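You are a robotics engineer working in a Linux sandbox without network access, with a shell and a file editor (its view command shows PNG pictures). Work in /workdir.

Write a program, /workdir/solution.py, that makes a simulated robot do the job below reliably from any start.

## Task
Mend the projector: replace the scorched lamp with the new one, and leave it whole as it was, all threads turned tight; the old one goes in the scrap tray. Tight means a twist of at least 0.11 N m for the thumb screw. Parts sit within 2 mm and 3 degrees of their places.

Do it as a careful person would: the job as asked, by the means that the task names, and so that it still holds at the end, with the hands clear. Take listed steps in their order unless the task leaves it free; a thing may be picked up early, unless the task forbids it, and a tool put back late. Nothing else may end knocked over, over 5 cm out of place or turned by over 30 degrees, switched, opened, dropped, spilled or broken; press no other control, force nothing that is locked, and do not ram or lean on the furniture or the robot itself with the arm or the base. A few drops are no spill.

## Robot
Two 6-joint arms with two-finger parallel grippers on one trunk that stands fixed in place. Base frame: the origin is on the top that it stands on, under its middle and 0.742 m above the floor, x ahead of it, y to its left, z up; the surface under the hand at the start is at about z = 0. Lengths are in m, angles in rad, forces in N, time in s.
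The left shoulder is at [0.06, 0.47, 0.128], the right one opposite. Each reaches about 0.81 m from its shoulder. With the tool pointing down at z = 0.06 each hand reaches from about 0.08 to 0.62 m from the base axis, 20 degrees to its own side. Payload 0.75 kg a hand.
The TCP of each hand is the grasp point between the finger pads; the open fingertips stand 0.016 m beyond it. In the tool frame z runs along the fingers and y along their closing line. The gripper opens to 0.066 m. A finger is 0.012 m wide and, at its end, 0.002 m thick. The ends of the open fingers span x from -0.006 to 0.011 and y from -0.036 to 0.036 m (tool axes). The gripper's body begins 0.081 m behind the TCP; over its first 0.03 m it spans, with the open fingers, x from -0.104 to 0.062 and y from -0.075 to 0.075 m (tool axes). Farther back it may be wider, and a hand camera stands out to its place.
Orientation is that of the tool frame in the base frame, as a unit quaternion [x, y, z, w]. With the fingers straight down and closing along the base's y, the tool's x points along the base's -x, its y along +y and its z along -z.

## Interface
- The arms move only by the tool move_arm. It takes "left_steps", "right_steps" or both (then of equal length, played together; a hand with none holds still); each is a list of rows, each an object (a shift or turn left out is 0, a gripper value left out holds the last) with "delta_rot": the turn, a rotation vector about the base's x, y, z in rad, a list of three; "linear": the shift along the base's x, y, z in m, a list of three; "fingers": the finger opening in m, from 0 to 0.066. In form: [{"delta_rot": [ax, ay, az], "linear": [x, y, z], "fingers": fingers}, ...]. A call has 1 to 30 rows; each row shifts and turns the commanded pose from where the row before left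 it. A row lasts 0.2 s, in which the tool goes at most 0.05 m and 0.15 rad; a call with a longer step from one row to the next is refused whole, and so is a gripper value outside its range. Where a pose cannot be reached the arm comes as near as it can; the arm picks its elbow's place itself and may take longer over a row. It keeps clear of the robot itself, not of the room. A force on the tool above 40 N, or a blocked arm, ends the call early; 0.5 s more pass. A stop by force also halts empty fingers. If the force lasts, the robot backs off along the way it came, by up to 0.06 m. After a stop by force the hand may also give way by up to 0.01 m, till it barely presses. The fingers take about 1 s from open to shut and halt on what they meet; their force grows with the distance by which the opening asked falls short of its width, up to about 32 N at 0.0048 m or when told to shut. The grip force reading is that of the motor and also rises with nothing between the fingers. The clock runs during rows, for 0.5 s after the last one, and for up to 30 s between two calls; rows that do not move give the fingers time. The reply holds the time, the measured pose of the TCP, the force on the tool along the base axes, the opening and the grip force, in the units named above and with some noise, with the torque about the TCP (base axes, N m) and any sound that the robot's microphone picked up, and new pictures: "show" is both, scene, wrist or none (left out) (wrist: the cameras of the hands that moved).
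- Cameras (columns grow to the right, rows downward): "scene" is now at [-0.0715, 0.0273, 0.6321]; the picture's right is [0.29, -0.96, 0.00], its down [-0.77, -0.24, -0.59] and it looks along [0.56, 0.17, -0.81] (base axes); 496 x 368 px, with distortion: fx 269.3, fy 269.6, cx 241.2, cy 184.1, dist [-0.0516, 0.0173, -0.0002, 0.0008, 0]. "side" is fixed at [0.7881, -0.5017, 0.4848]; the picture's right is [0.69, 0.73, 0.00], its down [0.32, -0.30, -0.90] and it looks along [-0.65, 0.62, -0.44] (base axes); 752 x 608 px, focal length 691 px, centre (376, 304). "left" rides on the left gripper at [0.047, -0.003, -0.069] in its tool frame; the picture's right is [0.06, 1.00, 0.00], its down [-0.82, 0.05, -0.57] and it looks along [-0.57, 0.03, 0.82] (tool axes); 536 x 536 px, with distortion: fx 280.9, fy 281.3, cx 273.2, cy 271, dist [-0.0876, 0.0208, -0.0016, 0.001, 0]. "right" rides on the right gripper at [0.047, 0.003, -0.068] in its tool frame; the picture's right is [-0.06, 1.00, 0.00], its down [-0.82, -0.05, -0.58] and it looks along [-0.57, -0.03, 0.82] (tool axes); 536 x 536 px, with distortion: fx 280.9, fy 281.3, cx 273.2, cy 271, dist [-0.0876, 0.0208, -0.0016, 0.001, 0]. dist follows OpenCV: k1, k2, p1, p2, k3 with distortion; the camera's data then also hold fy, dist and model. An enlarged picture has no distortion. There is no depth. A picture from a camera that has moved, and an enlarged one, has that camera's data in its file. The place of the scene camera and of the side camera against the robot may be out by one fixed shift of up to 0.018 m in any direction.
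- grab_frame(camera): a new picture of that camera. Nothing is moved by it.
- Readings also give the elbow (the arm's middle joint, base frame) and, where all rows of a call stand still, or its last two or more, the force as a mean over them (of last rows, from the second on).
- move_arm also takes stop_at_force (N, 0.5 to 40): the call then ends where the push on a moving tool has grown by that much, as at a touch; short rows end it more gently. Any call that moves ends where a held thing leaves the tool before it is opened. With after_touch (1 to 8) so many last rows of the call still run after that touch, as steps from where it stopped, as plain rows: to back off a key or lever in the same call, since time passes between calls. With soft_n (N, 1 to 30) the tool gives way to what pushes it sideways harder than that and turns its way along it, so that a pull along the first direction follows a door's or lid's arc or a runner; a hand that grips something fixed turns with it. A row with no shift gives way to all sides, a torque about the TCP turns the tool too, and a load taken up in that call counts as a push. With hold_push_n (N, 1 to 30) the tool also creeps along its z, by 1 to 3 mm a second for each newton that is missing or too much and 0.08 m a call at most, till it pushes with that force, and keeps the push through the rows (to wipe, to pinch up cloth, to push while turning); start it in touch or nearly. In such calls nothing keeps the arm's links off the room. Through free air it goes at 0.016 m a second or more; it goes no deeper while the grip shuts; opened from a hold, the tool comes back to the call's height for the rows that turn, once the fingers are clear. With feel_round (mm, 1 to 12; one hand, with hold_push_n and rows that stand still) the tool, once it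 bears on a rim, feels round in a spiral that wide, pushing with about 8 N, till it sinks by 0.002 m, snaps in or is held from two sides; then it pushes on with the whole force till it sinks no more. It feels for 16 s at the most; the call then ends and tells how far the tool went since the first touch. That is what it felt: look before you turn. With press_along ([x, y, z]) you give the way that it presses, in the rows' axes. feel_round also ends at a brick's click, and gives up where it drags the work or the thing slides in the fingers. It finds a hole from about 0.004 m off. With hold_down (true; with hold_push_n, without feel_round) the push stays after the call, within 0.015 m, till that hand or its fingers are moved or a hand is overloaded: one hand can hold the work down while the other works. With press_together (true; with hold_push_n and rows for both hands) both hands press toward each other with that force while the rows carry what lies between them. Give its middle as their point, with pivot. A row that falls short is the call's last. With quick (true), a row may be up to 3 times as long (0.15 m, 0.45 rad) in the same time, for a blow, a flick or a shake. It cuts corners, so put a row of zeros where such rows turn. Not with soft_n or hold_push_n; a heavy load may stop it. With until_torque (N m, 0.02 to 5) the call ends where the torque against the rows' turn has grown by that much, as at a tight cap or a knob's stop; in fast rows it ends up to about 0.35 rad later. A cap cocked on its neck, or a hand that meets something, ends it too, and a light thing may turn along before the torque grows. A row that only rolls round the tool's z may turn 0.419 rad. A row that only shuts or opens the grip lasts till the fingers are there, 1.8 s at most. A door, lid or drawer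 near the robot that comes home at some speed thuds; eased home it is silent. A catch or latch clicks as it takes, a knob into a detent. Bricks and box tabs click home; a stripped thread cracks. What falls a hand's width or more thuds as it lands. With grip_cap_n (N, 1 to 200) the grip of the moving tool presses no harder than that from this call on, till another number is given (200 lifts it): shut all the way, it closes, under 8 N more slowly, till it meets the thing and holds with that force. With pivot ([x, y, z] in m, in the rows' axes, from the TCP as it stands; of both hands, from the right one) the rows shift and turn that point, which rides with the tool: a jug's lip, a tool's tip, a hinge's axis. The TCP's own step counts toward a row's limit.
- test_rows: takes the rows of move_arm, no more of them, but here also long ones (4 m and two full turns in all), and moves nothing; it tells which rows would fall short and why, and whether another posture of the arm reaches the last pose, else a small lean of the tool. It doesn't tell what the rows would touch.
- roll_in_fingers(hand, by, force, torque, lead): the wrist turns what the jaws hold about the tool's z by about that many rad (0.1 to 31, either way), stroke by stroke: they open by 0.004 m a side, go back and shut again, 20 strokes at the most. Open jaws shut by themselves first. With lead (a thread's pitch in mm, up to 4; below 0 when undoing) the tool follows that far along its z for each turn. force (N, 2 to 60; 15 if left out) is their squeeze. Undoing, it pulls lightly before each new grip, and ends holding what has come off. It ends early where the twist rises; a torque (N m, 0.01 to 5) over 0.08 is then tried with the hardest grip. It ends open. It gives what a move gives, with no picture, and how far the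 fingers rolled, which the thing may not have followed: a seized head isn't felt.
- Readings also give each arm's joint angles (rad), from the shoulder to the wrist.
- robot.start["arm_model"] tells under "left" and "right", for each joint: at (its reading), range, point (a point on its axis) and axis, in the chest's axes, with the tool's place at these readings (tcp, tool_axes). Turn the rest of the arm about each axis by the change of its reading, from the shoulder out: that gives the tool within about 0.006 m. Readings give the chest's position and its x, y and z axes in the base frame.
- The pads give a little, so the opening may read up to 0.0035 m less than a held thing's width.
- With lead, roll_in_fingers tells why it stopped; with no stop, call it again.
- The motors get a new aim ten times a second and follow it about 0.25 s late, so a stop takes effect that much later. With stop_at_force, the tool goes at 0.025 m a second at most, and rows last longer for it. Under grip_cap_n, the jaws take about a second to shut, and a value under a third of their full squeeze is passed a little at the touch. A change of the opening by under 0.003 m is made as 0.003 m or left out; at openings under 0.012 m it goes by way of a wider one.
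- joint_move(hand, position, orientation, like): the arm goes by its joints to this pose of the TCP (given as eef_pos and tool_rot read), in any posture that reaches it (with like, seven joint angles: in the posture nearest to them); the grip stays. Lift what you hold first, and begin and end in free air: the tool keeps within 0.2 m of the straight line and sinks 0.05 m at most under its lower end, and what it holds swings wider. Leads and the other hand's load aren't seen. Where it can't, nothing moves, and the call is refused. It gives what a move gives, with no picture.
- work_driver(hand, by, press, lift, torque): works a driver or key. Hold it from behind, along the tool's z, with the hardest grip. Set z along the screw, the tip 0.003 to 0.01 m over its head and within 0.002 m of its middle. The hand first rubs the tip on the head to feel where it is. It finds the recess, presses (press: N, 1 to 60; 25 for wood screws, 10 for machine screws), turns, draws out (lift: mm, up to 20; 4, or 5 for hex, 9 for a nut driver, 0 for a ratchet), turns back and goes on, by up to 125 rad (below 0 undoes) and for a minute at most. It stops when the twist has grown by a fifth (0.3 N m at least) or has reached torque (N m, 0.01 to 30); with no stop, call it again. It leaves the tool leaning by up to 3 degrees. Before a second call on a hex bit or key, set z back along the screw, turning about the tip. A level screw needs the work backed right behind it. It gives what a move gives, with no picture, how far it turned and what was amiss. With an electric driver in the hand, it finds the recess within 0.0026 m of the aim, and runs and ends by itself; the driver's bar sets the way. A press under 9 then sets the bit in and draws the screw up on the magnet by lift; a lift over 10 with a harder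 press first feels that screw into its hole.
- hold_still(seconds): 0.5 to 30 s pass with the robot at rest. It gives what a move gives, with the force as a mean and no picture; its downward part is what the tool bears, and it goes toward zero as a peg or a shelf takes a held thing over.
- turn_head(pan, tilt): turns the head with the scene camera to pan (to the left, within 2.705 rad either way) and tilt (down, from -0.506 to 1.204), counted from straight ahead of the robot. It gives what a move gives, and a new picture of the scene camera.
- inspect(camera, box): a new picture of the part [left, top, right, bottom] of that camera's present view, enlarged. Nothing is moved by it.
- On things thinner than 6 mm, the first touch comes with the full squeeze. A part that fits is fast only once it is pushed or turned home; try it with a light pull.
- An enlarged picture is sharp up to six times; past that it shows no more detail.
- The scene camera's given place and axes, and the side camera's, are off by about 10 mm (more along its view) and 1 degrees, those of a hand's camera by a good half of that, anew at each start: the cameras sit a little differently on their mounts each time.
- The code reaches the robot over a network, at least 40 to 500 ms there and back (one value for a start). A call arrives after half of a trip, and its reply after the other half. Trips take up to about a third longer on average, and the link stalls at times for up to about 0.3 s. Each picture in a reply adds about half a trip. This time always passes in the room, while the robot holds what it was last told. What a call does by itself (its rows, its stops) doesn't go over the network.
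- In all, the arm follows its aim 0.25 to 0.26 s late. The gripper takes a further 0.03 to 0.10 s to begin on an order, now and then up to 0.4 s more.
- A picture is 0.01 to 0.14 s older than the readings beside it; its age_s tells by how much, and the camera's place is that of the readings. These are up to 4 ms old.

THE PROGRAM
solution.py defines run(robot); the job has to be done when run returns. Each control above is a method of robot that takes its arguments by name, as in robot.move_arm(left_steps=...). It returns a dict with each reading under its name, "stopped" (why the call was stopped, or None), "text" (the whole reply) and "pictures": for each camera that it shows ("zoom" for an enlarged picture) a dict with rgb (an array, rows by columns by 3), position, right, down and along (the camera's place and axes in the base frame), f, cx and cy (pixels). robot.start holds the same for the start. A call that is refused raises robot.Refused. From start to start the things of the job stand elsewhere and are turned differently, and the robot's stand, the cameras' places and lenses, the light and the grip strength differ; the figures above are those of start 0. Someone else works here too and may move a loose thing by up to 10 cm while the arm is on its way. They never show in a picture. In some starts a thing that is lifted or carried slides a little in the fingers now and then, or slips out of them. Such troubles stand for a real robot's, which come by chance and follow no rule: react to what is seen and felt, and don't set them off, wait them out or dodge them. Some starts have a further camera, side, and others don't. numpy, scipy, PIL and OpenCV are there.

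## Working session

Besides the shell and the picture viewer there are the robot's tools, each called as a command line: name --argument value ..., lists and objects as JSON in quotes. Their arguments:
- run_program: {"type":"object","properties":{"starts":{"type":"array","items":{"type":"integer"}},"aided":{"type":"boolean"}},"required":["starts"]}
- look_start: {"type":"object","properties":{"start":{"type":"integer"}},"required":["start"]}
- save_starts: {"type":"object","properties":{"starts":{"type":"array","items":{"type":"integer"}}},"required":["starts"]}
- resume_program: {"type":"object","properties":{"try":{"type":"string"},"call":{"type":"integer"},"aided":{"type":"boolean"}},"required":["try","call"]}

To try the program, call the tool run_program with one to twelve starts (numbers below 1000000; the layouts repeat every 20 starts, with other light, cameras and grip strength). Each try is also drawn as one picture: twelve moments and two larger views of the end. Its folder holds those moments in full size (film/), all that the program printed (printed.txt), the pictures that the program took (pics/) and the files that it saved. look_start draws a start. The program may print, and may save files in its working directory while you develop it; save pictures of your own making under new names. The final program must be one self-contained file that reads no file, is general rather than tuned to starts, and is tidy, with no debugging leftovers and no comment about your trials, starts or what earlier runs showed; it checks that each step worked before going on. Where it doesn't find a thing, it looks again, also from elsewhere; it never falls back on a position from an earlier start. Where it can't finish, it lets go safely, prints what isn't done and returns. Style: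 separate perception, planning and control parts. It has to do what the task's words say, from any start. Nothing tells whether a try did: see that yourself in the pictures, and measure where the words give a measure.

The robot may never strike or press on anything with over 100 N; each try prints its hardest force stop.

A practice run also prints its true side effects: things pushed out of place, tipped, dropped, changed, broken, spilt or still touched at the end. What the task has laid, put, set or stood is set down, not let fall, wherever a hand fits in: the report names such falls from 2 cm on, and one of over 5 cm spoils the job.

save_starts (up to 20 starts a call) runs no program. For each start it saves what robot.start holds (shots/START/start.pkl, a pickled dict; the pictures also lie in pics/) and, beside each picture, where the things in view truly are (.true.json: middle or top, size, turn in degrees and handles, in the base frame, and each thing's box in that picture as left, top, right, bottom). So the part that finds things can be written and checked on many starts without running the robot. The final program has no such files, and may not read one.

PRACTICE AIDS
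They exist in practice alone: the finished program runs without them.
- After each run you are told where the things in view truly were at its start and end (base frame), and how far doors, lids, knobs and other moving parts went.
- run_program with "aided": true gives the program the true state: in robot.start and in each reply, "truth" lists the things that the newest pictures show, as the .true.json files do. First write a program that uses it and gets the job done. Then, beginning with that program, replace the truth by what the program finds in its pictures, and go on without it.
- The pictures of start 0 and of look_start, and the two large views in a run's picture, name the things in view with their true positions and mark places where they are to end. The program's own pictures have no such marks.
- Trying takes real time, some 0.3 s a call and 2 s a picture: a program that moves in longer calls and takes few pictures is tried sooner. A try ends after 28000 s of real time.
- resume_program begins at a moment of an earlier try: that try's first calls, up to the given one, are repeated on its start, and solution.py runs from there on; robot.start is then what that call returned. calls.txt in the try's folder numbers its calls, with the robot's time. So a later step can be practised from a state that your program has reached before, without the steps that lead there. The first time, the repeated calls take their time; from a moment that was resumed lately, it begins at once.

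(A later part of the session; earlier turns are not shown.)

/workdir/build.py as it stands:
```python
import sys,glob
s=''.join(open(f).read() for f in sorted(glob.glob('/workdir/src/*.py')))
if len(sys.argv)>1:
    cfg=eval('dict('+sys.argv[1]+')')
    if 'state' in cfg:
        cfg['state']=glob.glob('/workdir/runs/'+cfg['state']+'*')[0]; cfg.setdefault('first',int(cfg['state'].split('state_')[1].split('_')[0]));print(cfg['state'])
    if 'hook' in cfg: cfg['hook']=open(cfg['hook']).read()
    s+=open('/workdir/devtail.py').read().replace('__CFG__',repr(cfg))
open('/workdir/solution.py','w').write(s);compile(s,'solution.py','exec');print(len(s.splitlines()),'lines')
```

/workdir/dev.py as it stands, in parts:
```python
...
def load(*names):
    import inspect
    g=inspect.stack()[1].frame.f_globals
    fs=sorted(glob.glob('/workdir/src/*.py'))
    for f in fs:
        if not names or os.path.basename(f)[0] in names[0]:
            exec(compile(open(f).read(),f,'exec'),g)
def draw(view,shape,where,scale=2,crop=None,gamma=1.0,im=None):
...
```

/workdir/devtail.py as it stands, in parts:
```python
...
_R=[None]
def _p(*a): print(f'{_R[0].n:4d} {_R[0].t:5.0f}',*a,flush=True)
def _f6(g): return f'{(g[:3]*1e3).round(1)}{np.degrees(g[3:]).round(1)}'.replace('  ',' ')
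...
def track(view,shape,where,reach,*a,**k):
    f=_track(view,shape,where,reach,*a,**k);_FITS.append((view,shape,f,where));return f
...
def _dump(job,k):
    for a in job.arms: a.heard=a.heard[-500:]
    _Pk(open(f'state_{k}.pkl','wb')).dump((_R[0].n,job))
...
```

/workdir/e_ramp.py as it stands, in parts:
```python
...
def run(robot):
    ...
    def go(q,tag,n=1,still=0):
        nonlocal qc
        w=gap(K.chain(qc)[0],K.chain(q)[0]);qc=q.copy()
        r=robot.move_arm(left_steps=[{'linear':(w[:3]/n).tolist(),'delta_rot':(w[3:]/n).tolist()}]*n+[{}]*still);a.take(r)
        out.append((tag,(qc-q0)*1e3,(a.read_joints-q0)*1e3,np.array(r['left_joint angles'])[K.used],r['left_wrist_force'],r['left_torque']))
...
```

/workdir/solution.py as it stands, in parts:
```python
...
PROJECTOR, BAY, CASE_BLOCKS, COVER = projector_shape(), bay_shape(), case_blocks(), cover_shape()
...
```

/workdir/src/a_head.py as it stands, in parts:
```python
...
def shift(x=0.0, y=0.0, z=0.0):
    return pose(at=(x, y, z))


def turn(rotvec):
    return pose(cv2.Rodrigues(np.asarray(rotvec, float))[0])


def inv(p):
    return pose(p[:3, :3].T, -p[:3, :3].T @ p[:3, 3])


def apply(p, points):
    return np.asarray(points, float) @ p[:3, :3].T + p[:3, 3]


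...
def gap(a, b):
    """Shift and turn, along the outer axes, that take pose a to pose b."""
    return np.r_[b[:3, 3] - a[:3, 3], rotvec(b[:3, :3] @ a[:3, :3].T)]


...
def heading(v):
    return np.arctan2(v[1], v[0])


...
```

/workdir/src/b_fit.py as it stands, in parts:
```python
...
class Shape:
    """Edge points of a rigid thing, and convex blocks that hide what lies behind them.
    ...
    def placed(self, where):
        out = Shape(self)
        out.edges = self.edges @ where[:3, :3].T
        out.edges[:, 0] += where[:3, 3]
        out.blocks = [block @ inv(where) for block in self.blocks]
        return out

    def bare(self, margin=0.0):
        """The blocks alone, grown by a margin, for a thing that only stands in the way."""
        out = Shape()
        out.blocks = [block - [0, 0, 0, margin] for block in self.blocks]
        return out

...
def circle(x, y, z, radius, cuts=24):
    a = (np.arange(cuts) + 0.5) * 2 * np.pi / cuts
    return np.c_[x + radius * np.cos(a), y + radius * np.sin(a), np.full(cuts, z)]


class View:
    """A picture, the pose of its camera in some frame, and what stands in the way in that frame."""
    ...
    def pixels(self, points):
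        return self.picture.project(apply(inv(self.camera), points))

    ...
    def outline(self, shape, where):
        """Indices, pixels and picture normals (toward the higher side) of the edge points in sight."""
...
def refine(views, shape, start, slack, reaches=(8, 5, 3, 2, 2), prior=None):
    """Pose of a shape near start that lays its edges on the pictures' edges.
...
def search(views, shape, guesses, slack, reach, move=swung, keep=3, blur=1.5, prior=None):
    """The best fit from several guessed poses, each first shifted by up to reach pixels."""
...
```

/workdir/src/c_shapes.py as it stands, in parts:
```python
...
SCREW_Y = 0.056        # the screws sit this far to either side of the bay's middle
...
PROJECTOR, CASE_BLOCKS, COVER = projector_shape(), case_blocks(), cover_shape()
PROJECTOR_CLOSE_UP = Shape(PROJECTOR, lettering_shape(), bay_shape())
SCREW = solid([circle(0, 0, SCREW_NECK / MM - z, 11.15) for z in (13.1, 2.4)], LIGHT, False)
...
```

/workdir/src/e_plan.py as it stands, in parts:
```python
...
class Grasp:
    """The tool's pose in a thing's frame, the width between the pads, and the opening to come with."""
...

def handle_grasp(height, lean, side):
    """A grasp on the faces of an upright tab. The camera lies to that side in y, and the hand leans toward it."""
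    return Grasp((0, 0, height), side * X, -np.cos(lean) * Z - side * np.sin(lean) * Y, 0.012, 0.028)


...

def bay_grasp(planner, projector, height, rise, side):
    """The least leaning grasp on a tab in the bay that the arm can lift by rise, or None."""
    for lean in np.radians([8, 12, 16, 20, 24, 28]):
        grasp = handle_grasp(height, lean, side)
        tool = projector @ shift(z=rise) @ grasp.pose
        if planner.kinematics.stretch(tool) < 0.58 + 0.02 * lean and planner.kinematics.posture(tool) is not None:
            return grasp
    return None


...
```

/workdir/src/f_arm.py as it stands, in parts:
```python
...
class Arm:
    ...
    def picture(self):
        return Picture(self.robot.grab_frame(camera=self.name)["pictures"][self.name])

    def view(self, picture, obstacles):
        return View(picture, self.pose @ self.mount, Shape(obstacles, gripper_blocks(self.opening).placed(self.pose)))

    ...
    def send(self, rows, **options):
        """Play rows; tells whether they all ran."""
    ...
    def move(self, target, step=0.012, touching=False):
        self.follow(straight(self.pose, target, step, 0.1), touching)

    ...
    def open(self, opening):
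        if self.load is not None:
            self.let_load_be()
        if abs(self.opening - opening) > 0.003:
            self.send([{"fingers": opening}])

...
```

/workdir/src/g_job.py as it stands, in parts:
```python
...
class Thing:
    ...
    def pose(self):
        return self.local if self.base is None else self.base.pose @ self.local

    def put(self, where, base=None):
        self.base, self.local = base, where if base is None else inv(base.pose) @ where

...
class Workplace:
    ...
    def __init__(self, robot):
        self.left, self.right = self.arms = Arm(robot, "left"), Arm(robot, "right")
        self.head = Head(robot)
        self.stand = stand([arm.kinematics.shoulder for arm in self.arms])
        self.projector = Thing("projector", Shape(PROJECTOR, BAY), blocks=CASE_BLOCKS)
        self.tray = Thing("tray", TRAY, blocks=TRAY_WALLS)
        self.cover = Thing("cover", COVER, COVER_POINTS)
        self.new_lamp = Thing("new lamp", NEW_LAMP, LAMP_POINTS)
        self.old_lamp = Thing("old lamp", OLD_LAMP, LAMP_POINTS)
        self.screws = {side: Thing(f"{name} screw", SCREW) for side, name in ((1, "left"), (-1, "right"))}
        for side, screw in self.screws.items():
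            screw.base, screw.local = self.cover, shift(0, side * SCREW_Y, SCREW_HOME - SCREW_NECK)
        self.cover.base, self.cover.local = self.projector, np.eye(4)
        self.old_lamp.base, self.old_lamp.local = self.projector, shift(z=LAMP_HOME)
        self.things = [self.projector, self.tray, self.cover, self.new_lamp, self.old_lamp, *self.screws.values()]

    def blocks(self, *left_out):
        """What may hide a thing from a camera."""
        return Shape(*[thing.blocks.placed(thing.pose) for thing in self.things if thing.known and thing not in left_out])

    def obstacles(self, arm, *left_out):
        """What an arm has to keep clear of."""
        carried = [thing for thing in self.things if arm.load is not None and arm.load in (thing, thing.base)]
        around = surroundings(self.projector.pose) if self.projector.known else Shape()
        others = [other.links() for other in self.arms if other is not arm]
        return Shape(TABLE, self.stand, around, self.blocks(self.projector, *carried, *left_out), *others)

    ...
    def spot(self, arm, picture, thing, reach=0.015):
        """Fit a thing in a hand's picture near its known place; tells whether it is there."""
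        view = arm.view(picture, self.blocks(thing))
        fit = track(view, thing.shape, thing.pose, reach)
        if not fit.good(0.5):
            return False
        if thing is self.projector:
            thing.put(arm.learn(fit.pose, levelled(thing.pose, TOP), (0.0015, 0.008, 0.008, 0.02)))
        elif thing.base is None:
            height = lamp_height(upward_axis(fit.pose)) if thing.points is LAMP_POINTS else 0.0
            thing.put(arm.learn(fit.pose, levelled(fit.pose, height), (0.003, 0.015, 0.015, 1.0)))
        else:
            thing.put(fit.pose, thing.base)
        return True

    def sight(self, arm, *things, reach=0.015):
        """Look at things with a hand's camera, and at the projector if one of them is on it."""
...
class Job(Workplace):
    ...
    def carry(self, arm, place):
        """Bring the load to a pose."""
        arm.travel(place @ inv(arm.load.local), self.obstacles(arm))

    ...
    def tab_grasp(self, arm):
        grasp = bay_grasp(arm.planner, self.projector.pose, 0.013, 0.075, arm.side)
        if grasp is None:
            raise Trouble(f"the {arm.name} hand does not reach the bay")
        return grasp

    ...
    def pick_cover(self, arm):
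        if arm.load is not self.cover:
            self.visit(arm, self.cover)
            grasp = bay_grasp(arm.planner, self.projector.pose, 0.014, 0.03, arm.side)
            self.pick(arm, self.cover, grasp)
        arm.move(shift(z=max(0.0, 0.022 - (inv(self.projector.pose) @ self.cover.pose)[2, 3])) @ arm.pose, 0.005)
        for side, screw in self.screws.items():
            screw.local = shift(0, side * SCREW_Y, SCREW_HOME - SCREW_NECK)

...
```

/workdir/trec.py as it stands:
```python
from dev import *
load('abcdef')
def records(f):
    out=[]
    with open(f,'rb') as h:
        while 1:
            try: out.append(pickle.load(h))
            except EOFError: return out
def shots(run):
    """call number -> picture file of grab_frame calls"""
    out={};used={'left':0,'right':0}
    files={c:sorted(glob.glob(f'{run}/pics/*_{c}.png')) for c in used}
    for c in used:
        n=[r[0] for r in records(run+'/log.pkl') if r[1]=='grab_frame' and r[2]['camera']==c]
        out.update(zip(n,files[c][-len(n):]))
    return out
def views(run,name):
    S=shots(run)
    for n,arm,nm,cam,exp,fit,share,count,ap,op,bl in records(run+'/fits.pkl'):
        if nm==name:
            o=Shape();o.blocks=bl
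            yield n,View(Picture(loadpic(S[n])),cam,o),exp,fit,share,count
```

```bash
cd /workdir && cat > ed.py <<'E'
def sub(f,a,b):
    f='/workdir/'+f;s=open(f).read();assert s.count(a)==1,(f,a,s.count(a));open(f,'w').write(s.replace(a,b))
E
python3 - <<'E'
from ed import sub
sub('src/g_job.py','Shape(PROJECTOR, BAY)','PROJECTOR_CLOSE_UP')
sub('src/g_job.py','''        return Shape(*[thing.blocks.placed(thing.pose) for thing in self.things if thing.known and thing not in left_out])
''','''        return Shape(*[thing.blocks.placed(thing.pose) for thing in self.things if thing.known and thing not in left_out])

    def view_of(self, arm, picture, thing):
        """A hand's view of a thing; the rim of the hand's load is masked too, since it could pass for an edge."""
        if arm.load in (None, thing, thing.base):
            return arm.view(picture, self.blocks(thing))
        return arm.view(picture, Shape(self.blocks(thing), arm.load.blocks.bare(0.002).placed(arm.load.pose)))
''')
sub('src/g_job.py','''        view = arm.view(picture, self.blocks(thing))
        fit = track(''','''        view = self.view_of(arm, picture, thing)
        fit = track(''')
sub('src/e_plan.py','''def handle_grasp(height, lean, side):
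    """A grasp on the faces of an upright tab. The camera lies to that side in y, and the hand leans toward it."""
    return Grasp((0, 0, height),''','''def handle_grasp(point, lean, side):
    """A grasp on the faces of an upright tab. The camera lies to that side in y, and the hand leans toward it."""
    return Grasp(point,''')
sub('src/e_plan.py','def bay_grasp(planner, projector, height, rise, side):','def bay_grasp(planner, projector, point, rise, side):')
sub('src/e_plan.py','grasp = handle_grasp(height, lean, side)','grasp = handle_grasp(point, lean, side)')
sub('src/g_job.py','self.projector.pose, 0.013, 0.075','self.projector.pose, (0, 0, 0.013), 0.075')
sub('src/g_job.py','self.projector.pose, 0.014, 0.03','self.projector.pose, (0, 0.011, 0.014), 0.03')
E
cat > h_tap.py <<'E'
def experiment(job):
    arm,cover,P=job.left,job.cover,job.projector
    job.pick_cover(arm)
    job.carry(arm,shift(z=.022)@P.pose)
    TIP=np.array([0,0,-.008])
    def look(tag,hang):
        pic=job.sight(arm,cover,P);out=[];im=None
        for side,s in job.screws.items():
            v=job.view_of(arm,pic,s);hole=cover.pose@shift(0,side*SCREW_Y,-.002)
            if hang:
                f=refine([v],SCREW,hole,[.001,.001,.0001,.001,.001,.001]);s.put(f.pose,cover)
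            g=search([v],SCREW,[s.pose@shift(z=z) for z in(0,.002,.004)],[.002,.002,.004,.05,.05,.001],0)
            im=_draw(v,SCREW,g.pose,1.5,gamma=.6,im=im)
            out.append(f"tip{(apply(inv(P.pose)@s.pose,TIP)-[0,side*SCREW_Y,0])*1e3} free {g.share:.2f}/{g.count:.0f}{_f6(gap(np.eye(4),inv(s.pose)@g.pose))}"+(f" off{(inv(hole)@s.pose)[:2,3]*1e3}" if hang else ''))
        cv2.imwrite(f'tap_{_R[0].n}.jpg',im)
        _p(tag,' | '.join(out))
    def target(h):
        a,b=[apply(job.screws[s].local,TIP) for s in(1,-1)]
        F=pose(at=(a+b)/2)@turn(Z*(heading(a-b)-np.pi/2))
        return P.pose@shift(z=h)@inv(F)@inv(cover.local)
    def rows(*ws): arm.send([{'linear':list(map(float,w[:3])),'delta_rot':list(map(float,w[3:]))} for w in ws])
    np.set_printoptions(precision=1)
    look('high',True);arm.move(target(.006));look('high',True);arm.move(target(.002));look('hover',True)
    for i in range(7):
        arm.move(target(.007));arm.move(target(.0015));look('A hover',True)
        arm.move(target(-.003),touching=False);look('A tap  ',False)
    arm.move(target(.007));arm.move(target(.0015));look('hover',True)
    fix=gap(arm.pose,target(.0015));down=np.array([0,0,-1,0,0,0.]);side=np.array([.0025,0,0,0,0,0]);depth=0
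    for i in range(10):
        rows(fix-(.008+depth)*down+side,0*down,.004*down-side,.004*down);look('B hover',True)
        fix=.7*gap(arm.pose,target(.0015));depth=.0045
        rows(depth*down);look('B tap  ',False)
    arm.move(target(.008));look('high',True)
    _dump(job,f'7_{_R[0].n}')
    raise SystemExit
if k==7: experiment(job)
E
python3 build.py "skip=(1,5,6),hook='h_tap.py'"
```

```text
1726 lines
```

run_program --starts '[3]'

```text
start 3: the program ran to its end; ended at 430 s after 311 calls; force stops 0; side effects: svc cover is still touched; picture: runs/024_start3/film.png
truly, at the start (base frame, m): lamp cover middle [0.221, -0.002, 0.115], turned -90.0 degrees; new lamp middle [0.271, 0.329, 0.03], turned 171.0 degrees; thumb screw middle [0.221, 0.054, 0.113], turned -90.0 degrees; thumb screw middle [0.221, -0.058, 0.113], turned -90.0 degrees; scrap tray top [0.24, -0.26, 0.004], turned -90.0 degrees; white projector middle [0.251, 0.05, 0.054], turned -90.0 degrees; scrap tray middle [0.24, -0.26, 0.014], turned -90.0 degrees; leaflet middle [0.513, 0.073, 0.133], turned -93.0 degrees
truly, at the end (base frame, m): lamp cover middle [0.22, 0.0, 0.13], turned -90.0 degrees; new lamp middle [0.271, 0.329, 0.03], turned 171.0 degrees; thumb screw middle [0.22, 0.055, 0.127], turned 0.0 degrees; thumb screw middle [0.22, -0.057, 0.126], turned -19.0 degrees; scrap tray top [0.24, -0.26, 0.004], turned -90.0 degrees; white projector middle [0.25, 0.05, 0.054], turned -90.0 degrees; leaflet middle [0.513, 0.073, 0.133], turned -93.0 degrees; scrap tray middle [0.24, -0.26, 0.014], turned -90.0 degrees; coiled network cable middle [0.61, -0.47, 0.01], turned -50.0 degrees
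 free 0.65/22[0.1 0.2 0.1][ 0.5 -0.4 0. ] | tip[-0.1 -0.3  1.2] free 0.60/20[-0.1 0.2 0.4][-0.7 0.4 -0. ]
 295   418   spot l cover True 0.85/155 d [ 0. -0. -0.][-0. 0. 0.] dq [-0.5 -0.1  0.8  0.1 -0.1 -0.3] 
 295   418 B hover tip[-0.4 -0.9  3.3] free 0.68/23[ 0.3 -0.8 -0.6][-1.7 -1.1 0. ] off[ 0.3 -1.1] | tip[ 0.2 -0.3  3.6] free 0.59/20[-0.1 0.2 0.5][-0.8 0.4 -0. ] off[ 0.6 -0.5]
 297   419   spot l cover True 0.86/155 d [-0. -0. 0.][ 0. -0. -0.] dq [-0.5 -0.1  0.8  0.1 -0.1 -0.3] 
 297   419 B tap   tip[-0.3 -0.8 -0.1] free 0.66/23[ 0.3 -0.5 -0.3][-1.1 -1. -0. ] | tip[ 0.4 -0.2  0.5] free 0.62/21[-0.1 0.3 0.5][-0.9 0.5 -0. ]
 299   421   spot l cover True 0.85/155 d [ 0. -0. -0.][ 0. 0. -0.] dq [-0.5 -0.1  0.8  0.1 -0.1 -0.3] 
 299   421 B hover tip[ 0.9 -0.9  2.6] free 0.64/22[ 0.3 -0.7 -0.7][-1.1 -0.9 0. ] off[ 0.3 -1.1] | tip[ 0.9 -0.3  3.4] free 0.59/20[-0.1 0.2 0.4][-0.7 0.4 -0. ] off[ 0.6 -0.5]
 301   422   spot l cover True 0.86/154 d [-0. 0. -0.][ 0. -0. -0.] dq [-0.5 -0.1  0.8  0.1 -0.1 -0.3] 
 301   422 B tap   tip[ 1.2 -0.4 -0.8] free 0.65/22[ 0.5 -0.5 -0.3][-1.1 -1.4 0. ] | tip[1.2 0.2 0.1] free 0.62/21[-0.1 0.1 0.4][-0.6 0.2 -0. ]
 303   424   spot l cover True 0.86/156 d [0. 0. 0.][-0. 0. 0.] dq [-0.5 -0.1  0.8  0.1 -0.1 -0.3] 
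 303   424 B hover tip[0.8 0.  4.1] free 0.67/23[ 0.3 -0.9 -0.6][-1.9 -1.  0. ] off[ 0.3 -1.1] | tip[0.6 0.7 4.3] free 0.58/20[-0.1 0.1 0.4][-0.7 0.4 -0. ] off[ 0.6 -0.5]
 305   425   spot l cover True 0.86/156 d [-0. 0. -0.][ 0. -0. -0.] dq [-0.5 -0.1  0.8  0.1 -0.1 -0.3] 
 305   425 B tap   tip[0.5 0.1 0. ] free 0.64/22[-0.1 0.2 0.1][0.5 0.4 0. ] | tip[0.4 0.7 0.5] free 0.62/21[-0.1 0.2 0.5][-0.7 0.4 0. ]
 307   427   spot l cover True 0.85/155 d [ 0. -0. -0.][0. 0. 0.] dq [-0.5 -0.1  0.8  0.1 -0.1 -0.3] 
 307   427 B hover tip[ 0.5 -0.5  2.4] free 0.65/22[ 0.2 -0.6 -0.3][-1.6 -0.7 0. ] off[ 0.3 -1.1] | tip[0.3 0.1 2.8] free 0.58/20[-0.1 0.1 0.4][-0.6 0.4 -0. ] off[ 0.6 -0.5]
 309   428   spot l cover True 0.85/154 d [-0. 0. 0.][-0. -0. -0.] dq [-0.5 -0.1  0.8  0.1 -0.1 -0.3] 
 309   428 B tap   tip[ 0.7 -0.5 -0.9] free 0.71/24[ 0.3 -0.9 -0.5][-2.2 -0.8 0. ] | tip[ 0.6  0.1 -0.1] free 0.61/21[-0.  0.3 0.5][-0.8 0.1 -0. ]
 311   430   spot l cover True 0.87/158 d [ 0. -0. 0.][-0. 0. 0.] dq [-0.5 -0.1  0.8  0.1 -0.1 -0.3] 
 311   430 high tip[-0.7  1.6  4.5] free 0.71/24[ 0.2 -0.9 -0.6][-1.9 -0.5 0. ] off[ 0.3 -1.1] | tip[-0.9  2.2  3.6] free 0.62/21[-0.1 0.1 0.4][-0.7 0.2 0. ] off[ 0.6 -0.5]
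 311   430 END cpu 16
```

```bash
cd /workdir && r=$(ls -d runs/* | tail -1); grep -v "spot l cover True 0.[89]" $r/printed.txt | cut -c1-230 | sed 's/  */ /g' | tail -n +20
```

```text
 64 104 screw 1 24.37
 68 109 settle 4 [0.7 0.5 6. ]
 74 120 screw 1 25.0
 80 126 settle 6 [0.4 0.5 3. ]
 86 137 screw 1 25.56
 95 151 screw 1 25.27
 96 153 STEP 3 undo the right screw
 98 166 travel l [0.33 0.47 0.25] miss [ 1.5 6.7 55.4] 13s
 100 172 travel r [ 0.22 -0.003 0.226] miss [ 0.2 8.5 15.6] 5s
 101 172 spot r projector True 0.88/317 d [7.1 3.4 2.9][-0.5 -1.6 -4. ] dq [-0.4 0.2 0.2 1.8 -0.3 -3.5] 
 101 172 spot r cover True 1.00/376 d [-0.2 -0.2 -0.2][ 0.1 -0.2 0.1] dq [-0.4 0.2 0.2 1.8 -0.3 -3.5] local [ 0. -0.1 -1.1][-0.1 -0.7 0. ]
 102 175 travel r [ 0.221 -0.053 0.157] miss [1.8 1.2 7.5] 3s
 104 178 screw -1 20.89
 116 195 screw -1 21.52
 121 200 settle 5 [0.9 1.1 1.9]
 127 211 screw -1 22.26
 132 217 settle 5 [0.5 0.1 5.9]
 138 227 screw -1 22.97
 147 242 screw -1 23.6
 153 248 settle 6 [0.3 1. 3. ]
 159 259 screw -1 24.34
 167 272 screw -1 25.08
 176 286 screw -1 25.37
 185 300 screw -1 25.35
 186 302 STEP 4 take the cover off
 187 307 travel r [ 0.33 -0.47 0.25] miss [ 3.3 5.5 49.9] 5s
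 188 313 travel l [0.219 0.002 0.225] miss [ 5.6 9.2 16.1] 6s
 189 313 spot l projector True 0.89/262 d [ 1.3 -5.8 0.2][0.6 0.7 0.1] dq [-0.1 0.4 0.1 0.2 0.2 -0.1] 
 189 313 spot l cover True 1.00/395 d [0.2 0.1 0.4][-0.2 0.2 -0.1] dq [-0.1 0.4 0.1 0.2 0.2 -0.1] local [ 0.2 0. -0.6][-0.3 -0.5 -0. ]
 189 313 pick cover 0.012 lean 8 [221. -4.7 106.4][ 0.1 -0.3 0.3]
 191 317 travel l [0.221 0.011 0.173] miss [0.6 1. 9.9] 2s
 192 317 spot l cover True 1.00/260 d [-0.1 -0. 0.3][0. 0.1 0. ] dq [-0.1 0.3 0.1 0.2 0.1 -0.1] local [ 0.1 0. -0.3][-0.2 -0.3 -0. ]
 196 320 spot l cover True 1.00/247 d [ 0. -0. 0.][-0. 0.1 0. ] dq [-0.1 0.3 0.1 0.2 0.1 -0.1] local [ 0.1 0. -0.2][-0.3 -0.3 -0. ]
 198 322 spot l cover True 1.00/214 d [0. 0. 0.1][-0. 0.2 -0.1] dq [-0.1 0.3 0.1 0.2 0.1 -0.1] local [ 0.1 0. -0.2][-0.3 -0. -0.1]
 202 327 settle 4 [0.4 1.4 1.6]
 203 328 closed 0.012 0.011
 205 333 travel l [0.182 0.173 0.151] miss [ 0.9 9.7 30. ] 3s
 206 333 spot l projector True 0.69/48 d [1.5 3. 1.9][-0. 1.4 0. ] dq [-0.2 -0.2 1. -0. -0.3 -0.2] 
 210 338 touch True [-0.9 -1.7 -1.6][-0.7 -0. 0.2]
 213 342 spot l projector True 0.89/112 d [-0.1 -2.4 -0.6][-0.7 -1.4 -0.2] dq [-0.2 -0.2 1. -0. -0.3 -0.2] 
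 213 342 STEP 7 put the cover back
 214 346 travel l [0.176 0.169 0.23 ] miss [ 1.5 0.2 23. ] 4s
 215 346 mount l 0.93 [-0. -0.1 0.1][-0. 0. -0.1]
 215 346 pick cover 0.012 lean 8 [179.2 168.6 110.7][ 0.1 -0.3 -44.1]
 216 350 travel l [0.19 0.18 0.178] miss [ 0.8 0.6 24.9] 4s
 219 352 spot l projector True 0.81/112 d [-0. 3.8 -2.9][ 4. -3.2 1.7] dq [-0.4 -0.1 0.8 0.1 -0.2 -0.5] 
 219 352 spot l cover True 0.62/81 d [ 3.4 -3.7 -6.4][-2.4 1.5 -2.2] dq [-0.4 -0.1 0.8 0.1 -0.2 -0.5] local [-41.2 165.6 -4.5][ -2.6 -0.6 -46.7]
 221 354 spot l cover True 0.70/156 d [4.8 7.1 3.5][-1.3 1.7 0.4] dq [-0.4 -0.1 0.8 0.1 -0.2 -0.5] local [-36. 172.6 -1.7][ -4.5 0.6 -46.2]
 224 358 closed 0.012 0.011
 226 363 travel l [0.222 0.01 0.146] miss [ 1.6 4.6 20.1] 3s
 227 363 spot l projector True 0.91/126 d [-0.4 -3.5 4.1][-3.8 2.9 -2. ] dq [-0.6 -0. 0.7 0.1 -0.1 -0.4] 
 227 363 high tip[-1.1 -0.9 7.1] free 0.82/28[-0.1 -0.6 -0.4][-1.3 0.1 0. ] off[ 0.4 -1.2] | tip[ 0.8 -0.8 -1.4] free 1.00/34[ 0.2 -0.9 0.3][ 6.1 -0.9 0. ] off[-0.4 -1.5]
 229 365 high tip[0.8 1.9 4.9] free 0.65/22[-0.3 -1.5 -1.1][-3.1 1. -0.1] off[0.5 1.1] | tip[ 0.3 1. -0.4] free 0.78/26[-0.1 0.1 0.2][-0.6 0.3 -0. ] off[-1.1 0.1]
 231 366 hover tip[0.7 1. 2.5] free 0.71/24[-0.4 -1.1 -0.8][-2.5 1. -0. ] off[0.5 1.1] | tip[ 1.3 -0.1 3.1] free 0.63/21[-0.1 0.2 0.3][-0.7 0.4 -0. ] off[-1.1 0. ]
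 234 369 A hover tip[ 0.1 -0.1 2.8] free 0.74/25[ 0. -1.8 -1.2][-3.9 0.1 0. ] off[0.5 1.1] | tip[ 0.4 -1.2 3.5] free 0.62/21[-0.2 0.1 0.3][-0.7 0.5 -0. ] off[-1.1 0. ]
 236 370 A tap tip[ 0.2 0.4 -3.7] free 0.74/25[-0.2 -0.7 -0.6][-1. 0.3 0. ] | tip[-0.8 -0.7 -3.5] free 0.64/22[0.5 0.4 0.1][-0.5 0.3 0. ]
 239 373 A hover tip[ 0.5 -1.5 2.5] free 0.65/22[-0.4 -1.6 -1.1][-3.6 1.6 -0.1] off[ 0.9 -0.4] | tip[ 1. -1.4 2.9] free 0.65/22[-0. -0.4 -0.2][-0.4 -0. 0. ] off[ 0.1 -0.3]
 241 374 A tap tip[-0.3 -0.2 -2.9] free 0.65/22[ 0.3 -0.5 -0.7][-0.8 -0.4 0. ] | tip[ 0.1 -0.1 -2.4] free 0.63/22[ 0. -0.2 0.1][-0.6 -0.2 0. ]
 244 377 A hover tip[ 0.1 0. -0.4] free 0.65/22[ 0.3 -0.3 -0.4][-0. -0.7 0. ] off[ 1.1 -0.4] | tip[-0.6 -0.1 -0.1] free 0.62/21[-0.1 0.4 0.5][-0.8 0.4 0. ] off[ 0.3 -0.6]
 246 378 A tap tip[-1.2 0.2 -2.9] free 0.66/22[-0.4 -0.5 -0.7][-0.4 -0.5 -0. ] | tip[-0.9 0. -2.4] free 0.65/22[0.4 0.2 0.2][-0.7 0.2 0. ]
 249 381 A hover tip[-1.7 -2.3 1.2] free 0.68/23[ 0.2 -0.3 -0.9][-3.4 1.7 -0. ] off[ 0.4 -1.4] | tip[-0.5 -1.3 2.2] free 0.64/22[-0. -0.4 -0.2][-0.3 0.2 -0. ] off[ 0.9 -0.4]
 251 382 A tap tip[ 0.9 -0.6 -1.9] free 0.65/22[ 0.5 0.1 -0.5][-1.8 -1.3 0. ] | tip[ 1. 0.3 -2.2] free 0.70/24[-0. -0.3 0.1][-1. -0. 0.]
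 254 385 A hover tip[-2.4 -1.1 2. ] free 0.71/24[ 0.2 -0.5 -0.6][-0.5 -0.6 0. ] off[-0.1 -1.1] | tip[-3.2 -0.6 2.6] free 0.56/19[ 0. -0. 0.3][-0.9 -0.1 -0. ] off[ 0.5 -0.6]
 256 386 A tap tip[ 1.1 1.1 -2.4] free 0.76/26[-0.5 -0.8 -0.3][-3.3 1.8 -0. ] | tip[ 2.1 1.6 -2.1] free 0.65/22[-0.5 0.1 0.4][-0.9 1.4 -0. ]
 259 389 A hover tip[ 0.6 -0.4 0.7] free 0.77/26[ 0.4 -0.6 -0.4][-1.2 -1.2 -0. ] off[-0.5 -1. ] | tip[0. 0. 1.1] free 0.65/22[-0.1 -0. 0.2][-0.7 0.2 0. ] off[-0.6 -0.6]
 261 390 A tap tip[-0. 0.3 -2.8] free 0.65/22[ 0. -0.8 -0.6][-1.4 -0.3 0. ] | tip[ 0.3 0.7 -3.1] free 0.67/23[-0.2 0.1 0.3][-0.8 0.1 0. ]
 264 393 A hover tip[0.8 0.5 1.4] free 0.68/23[ 0.4 -0.5 -0.5][-0.8 -1.1 0. ] off[ 0. -1.2] | tip[0.9 1. 1.2] free 0.65/22[-0.1 0.2 0.5][-0.8 0.2 -0. ] off[ 0.2 -0.7]
 266 394 A tap tip[ 0.5 -0.4 -2.3] free 0.65/22[-0.1 -0.8 -0.5][-1.8 0.4 -0. ] | tip[ 0.9 0.1 -1.4] free 0.59/20[-0.2 -0.1 0.2][-0.8 0.1 -0. ]
 269 397 hover tip[-1.2 -0.8 2.3] free 0.74/25[ 0.1 -0.9 -0.7][-1.9 -0.1 -0. ] off[-0. -1.1] | tip[-1.4 -0.4 2.5] free 0.60/21[-0.1 -0.1 0.2][-0.5 0.4 0. ] off[ 0.1 -0.7]
 271 399 B hover tip[-0.3 -0.5 2.4] free 0.74/25[-0. -0.8 -0.7][-1.6 0.1 -0. ] off[-0. -1.2] | tip[-1. -0.1 2.6] free 0.61/21[-0.1 0.1 0.4][-0.8 0.4 0. ] off[ 0.1 -0.7]
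 273 400 B tap tip[-0.5 -0.3 -1.1] free 0.76/26[ 0. -0.9 -0.7][-1.8 -0.1 -0. ] | tip[-1.1 0.2 -0.8] free 0.62/21[0. 0.4 0.5][-1. 0.3 -0. ]
 275 402 B hover tip[-0.2 0.8 0.4] free 0.69/23[ 0.2 -0.7 -0.7][-1.2 -0.4 0. ] off[ 0.3 -1. ] | tip[0.6 1.3 0.3] free 0.64/22[ 0.1 -0.1 0.3][-0.8 -0.3 0. ] off[ 0.7 -0.4]
 277 403 B tap tip[-0.2 1. -2.4] free 0.66/22[ 0.4 -0.4 -0.3][-0.3 -0.9 0. ] | tip[ 0.6 1.5 -2.3] free 0.62/21[-0.1 -0. 0.4][-0.6 0. 0. ]
 279 405 B hover tip[ 0.2 -0. 2.9] free 0.66/22[ 0.3 -0.5 -0.4][-0.8 -0.9 -0. ] off[ 0.3 -1.1] | tip[-0.1 0.5 2.9] free 0.61/21[-0.1 0.2 0.4][-0.7 0.3 0. ] off[ 0.6 -0.6]
 281 406 B tap tip[ 0.4 -0.5 0.2] free 0.65/22[ 0.5 -0.6 -0.3][-1.6 -1.5 0. ] | tip[ 0.2 -0. 0.7] free 0.61/21[-0.2 0.2 0.4][-0.9 0.6 -0. ]
 283 408 B hover tip[ 0.9 -0.4 2. ] free 0.79/27[ 0.1 -0.5 -0.3][-1.1 -0.1 -0. ] off[ 0.3 -1. ] | tip[0.7 0.1 2.5] free 0.59/20[-0.1 0.3 0.5][-0.8 0.5 -0. ] off[ 0.6 -0.5]
 285 410 B tap tip[ 0.9 0. -1.6] free 0.80/27[ 0.1 -0.5 -0.3][-1.1 -0.1 -0. ] | tip[ 0.8 0.5 -0.9] free 0.62/21[-0.1 0.4 0.6][-1. 0.5 0. ]
 287 411 B hover tip[-0.1 0.2 2.9] free 0.65/22[ 0.2 -0.5 -0.4][-1.1 -0.5 0. ] off[ 0.4 -1.1] | tip[-0.5 0.8 3. ] free 0.62/21[-0.1 0.3 0.5][-0.8 0.4 -0. ] off[ 0.6 -0.5]
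 289 413 B tap tip[ 0.1 -0.4 1.1] free 0.64/22[-0.2 -2.4 -3.3][-2.7 -1.3 0. ] | tip[-0.2 0.2 1.6] free 0.61/21[-0.1 0.3 0.5][-0.8 0.5 -0. ]
 291 414 B hover tip[-1. -0.2 2.6] free 0.68/23[-1.1 -2. -3.4][-1.2 1.4 -0. ] off[ 0.4 -1.1] | tip[-0.5 0.4 2.6] free 0.62/21[-0.1 0.2 0.5][-0.7 0.5 -0. ] off[ 0.6 -0.5]
 293 416 B tap tip[-0.7 -1. 0.7] free 0.65/22[0.1 0.2 0.1][ 0.5 -0.4 0. ] | tip[-0.1 -0.3 1.2] free 0.60/20[-0.1 0.2 0.4][-0.7 0.4 -0. ]
 295 418 B hover tip[-0.4 -0.9 3.3] free 0.68/23[ 0.3 -0.8 -0.6][-1.7 -1.1 0. ] off[ 0.3 -1.1] | tip[ 0.2 -0.3 3.6] free 0.59/20[-0.1 0.2 0.5][-0.8 0.4 -0. ] off[ 0.6 -0.5]
 297 419 B tap tip[-0.3 -0.8 -0.1] free 0.66/23[ 0.3 -0.5 -0.3][-1.1 -1. -0. ] | tip[ 0.4 -0.2 0.5] free 0.62/21[-0.1 0.3 0.5][-0.9 0.5 -0. ]
 299 421 B hover tip[ 0.9 -0.9 2.6] free 0.64/22[ 0.3 -0.7 -0.7][-1.1 -0.9 0. ] off[ 0.3 -1.1] | tip[ 0.9 -0.3 3.4] free 0.59/20[-0.1 0.2 0.4][-0.7 0.4 -0. ] off[ 0.6 -0.5]
 301 422 B tap tip[ 1.2 -0.4 -0.8] free 0.65/22[ 0.5 -0.5 -0.3][-1.1 -1.4 0. ] | tip[1.2 0.2 0.1] free 0.62/21[-0.1 0.1 0.4][-0.6 0.2 -0. ]
 303 424 B hover tip[0.8 0. 4.1] free 0.67/23[ 0.3 -0.9 -0.6][-1.9 -1. 0. ] off[ 0.3 -1.1] | tip[0.6 0.7 4.3] free 0.58/20[-0.1 0.1 0.4][-0.7 0.4 -0. ] off[ 0.6 -0.5]
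 305 425 B tap tip[0.5 0.1 0. ] free 0.64/22[-0.1 0.2 0.1][0.5 0.4 0. ] | tip[0.4 0.7 0.5] free 0.62/21[-0.1 0.2 0.5][-0.7 0.4 0. ]
 307 427 B hover tip[ 0.5 -0.5 2.4] free 0.65/22[ 0.2 -0.6 -0.3][-1.6 -0.7 0. ] off[ 0.3 -1.1] | tip[0.3 0.1 2.8] free 0.58/20[-0.1 0.1 0.4][-0.6 0.4 -0. ] off[ 0.6 -0.5]
 309 428 B tap tip[ 0.7 -0.5 -0.9] free 0.71/24[ 0.3 -0.9 -0.5][-2.2 -0.8 0. ] | tip[ 0.6 0.1 -0.1] free 0.61/21[-0. 0.3 0.5][-0.8 0.1 -0. ]
 311 430 high tip[-0.7 1.6 4.5] free 0.71/24[ 0.2 -0.9 -0.6][-1.9 -0.5 0. ] off[ 0.3 -1.1] | tip[-0.9 2.2 3.6] free 0.62/21[-0.1 0.1 0.4][-0.7 0.2 0. ] off[ 0.6 -0.5]
 311 430 END cpu 16
```

```bash
cd /workdir && r=runs/024_start3; ls $r/*.jpg | head -12; sed -n '/^ 213/,/^ 227/p' $r/printed.txt | cut -c1-200| sed 's/  */ /g'; python3 - <<'E'
from trec import *
r='runs/024_start3';ims=[]
P={n:(v,f) for n,v,e,f,s,c in views(r,'projector')}
for n,v,e,f,s,c in views(r,'cover'):
    if n in(213,215,217,219,221,227):
        im=draw(v,COVER,f,1,gamma=.7);im=draw(P[n][0],PROJECTOR_CLOSE_UP,P[n][1],1,im=im);cv2.putText(im,str(n),(5,20),0,.7,(0,255,255),2);ims.append(im)
cv2.imwrite('v/m.png',np.vstack([np.hstack(ims[:3]),np.hstack(ims[3:])]))
E
```

```text
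runs/024_start3/fit_0206_projector.jpg
runs/024_start3/fit_0219_cover.jpg
runs/024_start3/tap_227.jpg
runs/024_start3/tap_229.jpg
runs/024_start3/tap_231.jpg
runs/024_start3/tap_234.jpg
runs/024_start3/tap_236.jpg
runs/024_start3/tap_239.jpg
runs/024_start3/tap_241.jpg
runs/024_start3/tap_244.jpg
runs/024_start3/tap_246.jpg
runs/024_start3/tap_249.jpg
 213 342 spot l projector True 0.89/112 d [-0.1 -2.4 -0.6][-0.7 -1.4 -0.2] dq [-0.2 -0.2 1. -0. -0.3 -0.2] 
 213 342 spot l cover True 0.82/234 d [-0.1 1.1 3.3][ 1.4 -0.3 0.6] dq [-0.2 -0.2 1. -0. -0.3 -0.2] local [-44.8 170. 4.8][ 0.8 -0.1 -44.3]
 213 342 STEP 7 put the cover back
 214 346 travel l [0.176 0.169 0.23 ] miss [ 1.5 0.2 23. ] 4s
 215 346 mount l 0.93 [-0. -0.1 0.1][-0. 0. -0.1]
 215 346 spot l cover True 0.87/346 d [0.9 0.6 0.8][-0.5 0.8 0. ] dq [-0.4 0. 0.6 0.2 -0.1 -0.4] local [-43.9 170.6 5.6][ 0. 0.5 -44.2]
 215 346 pick cover 0.012 lean 8 [179.2 168.6 110.7][ 0.1 -0.3 -44.1]
 216 350 travel l [0.19 0.18 0.178] miss [ 0.8 0.6 24.9] 4s
 217 350 spot l cover True 0.82/244 d [-0.3 -0.8 -3.8][-0.2 -1.4 -0.2] dq [-0.4 -0.1 0.8 0.1 -0.2 -0.5] local [-44.2 169.8 1.7][ 0.3 -0.9 -44.5]
 219 352 spot l projector True 0.81/112 d [-0. 3.8 -2.9][ 4. -3.2 1.7] dq [-0.4 -0.1 0.8 0.1 -0.2 -0.5] 
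 219 352 spot l cover True 0.62/81 d [ 3.4 -3.7 -6.4][-2.4 1.5 -2.2] dq [-0.4 -0.1 0.8 0.1 -0.2 -0.5] local [-41.2 165.6 -4.5][ -2.6 -0.6 -46.7]
 221 354 spot l cover True 0.70/156 d [4.8 7.1 3.5][-1.3 1.7 0.4] dq [-0.4 -0.1 0.8 0.1 -0.2 -0.5] local [-36. 172.6 -1.7][ -4.5 0.6 -46.2]
 224 358 closed 0.012 0.011
 226 363 travel l [0.222 0.01 0.146] miss [ 1.6 4.6 20.1] 3s
 227 363 spot l cover True 0.95/164 d [ 0.2 -3.7 -0.3][-0.2 0.2 -0.3] dq [-0.4 -0.1 0.8 0.1 -0.2 -0.5] 
```

View /workdir/v/m.png

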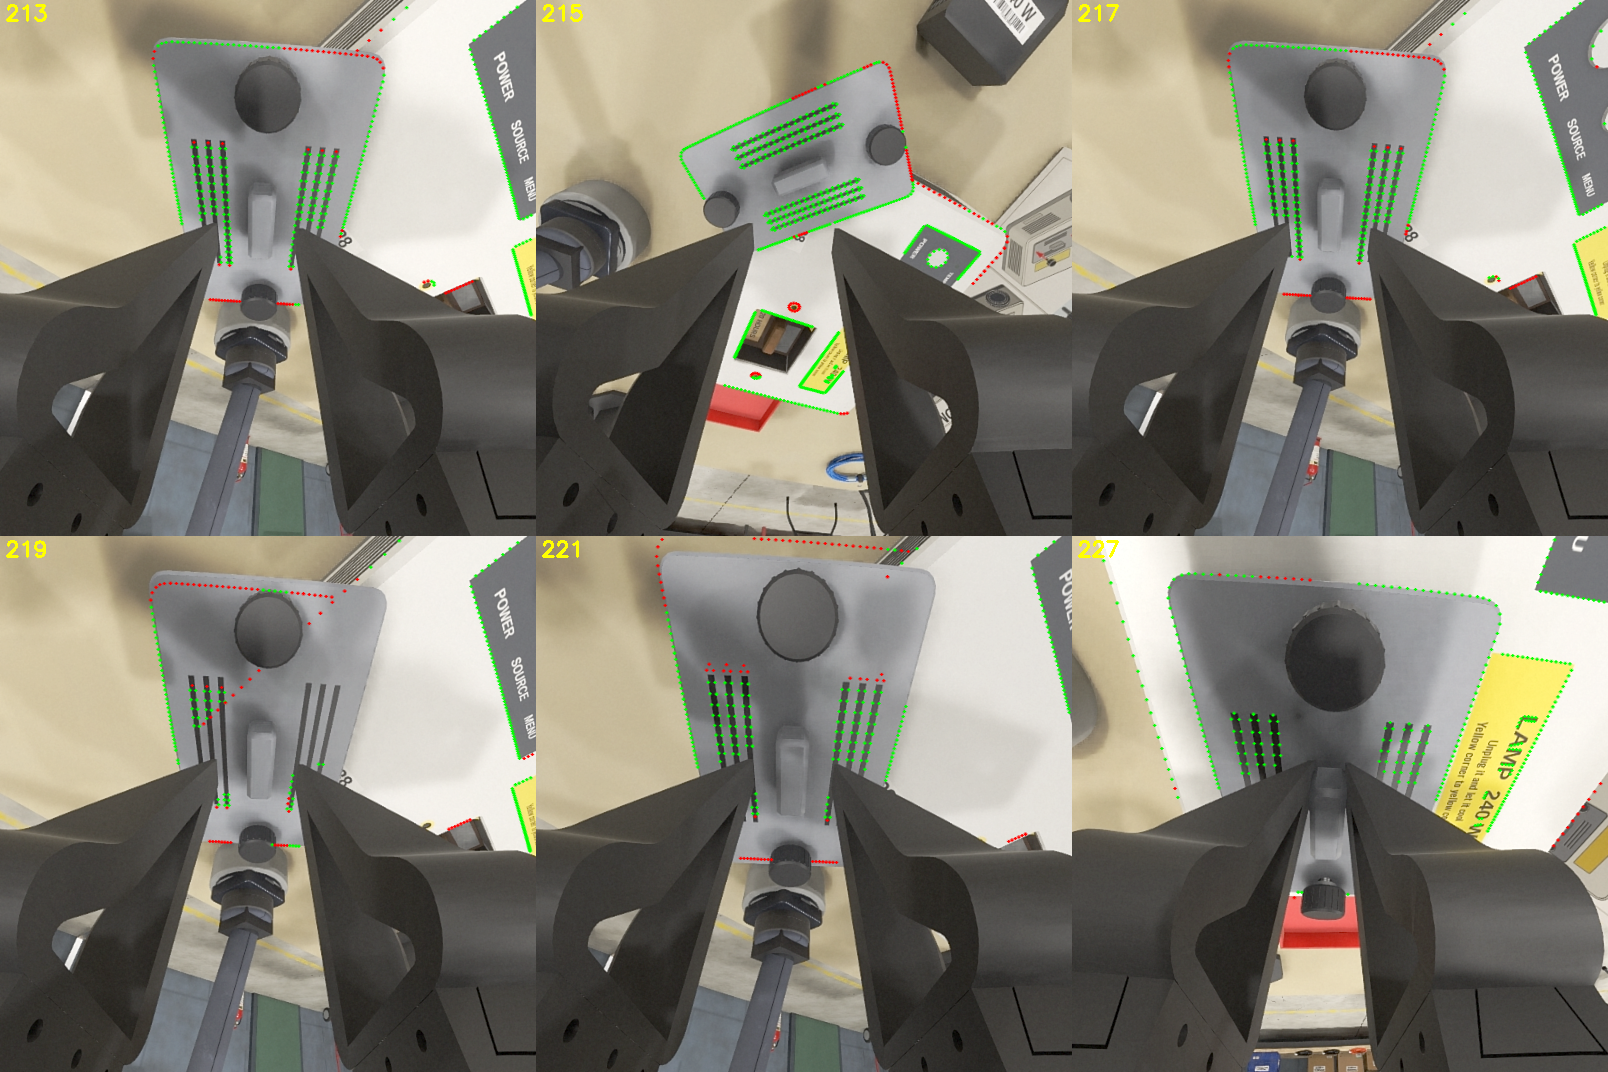

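```bash
cd /workdir && python3 - <<'E'
from trec import *
r='runs/024_start3';ims=[]
def crop(v,T,g=.55):
    c=v.pixels(apply(T,[0,0,.015]));h=v.picture.focal[0]*.02/np.linalg.norm(apply(T,[0,0,.015])-v.camera[:3,3])
    s=200/h;M=np.array([[s,0,200-s*c[0]],[0,s,200-s*c[1]]])
    im=cv2.warpAffine((255*(v.picture.rgb[:,:,::-1]/255)**g).astype('u1'),M,(400,400),flags=cv2.INTER_CUBIC)
    idx,px,n=v.outline(SCREW,T)
    for p in px: cv2.circle(im,tuple((M@np.r_[p,1]).round().astype(int).tolist()),1,(0,255,0),-1)
    return im
for n,v,e,f,s,c in views(r,'cover'):
    if n in(192,198,261,215):
        for side in(1,-1): ims.append(crop(View(v.picture,v.camera),f@shift(0,side*SCREW_Y,.0025 if n<200 else -.002)))
P=list(views(r,'projector'))
for n,v,e,f,s,c in P:
    if n in(10,12,86,104,185,176,95): ims.append(crop(View(v.picture,v.camera),f@shift(0,(1 if n<100 else -1)*SCREW_Y,.0025 if n not in(10,12,104) else -.002)))
ims=(ims+ims)[:12]
cv2.imwrite('v/m.png',np.vstack([np.hstack(ims[i:i+4]) for i in(0,4,8)]))
E
```

```text
(no output)
```

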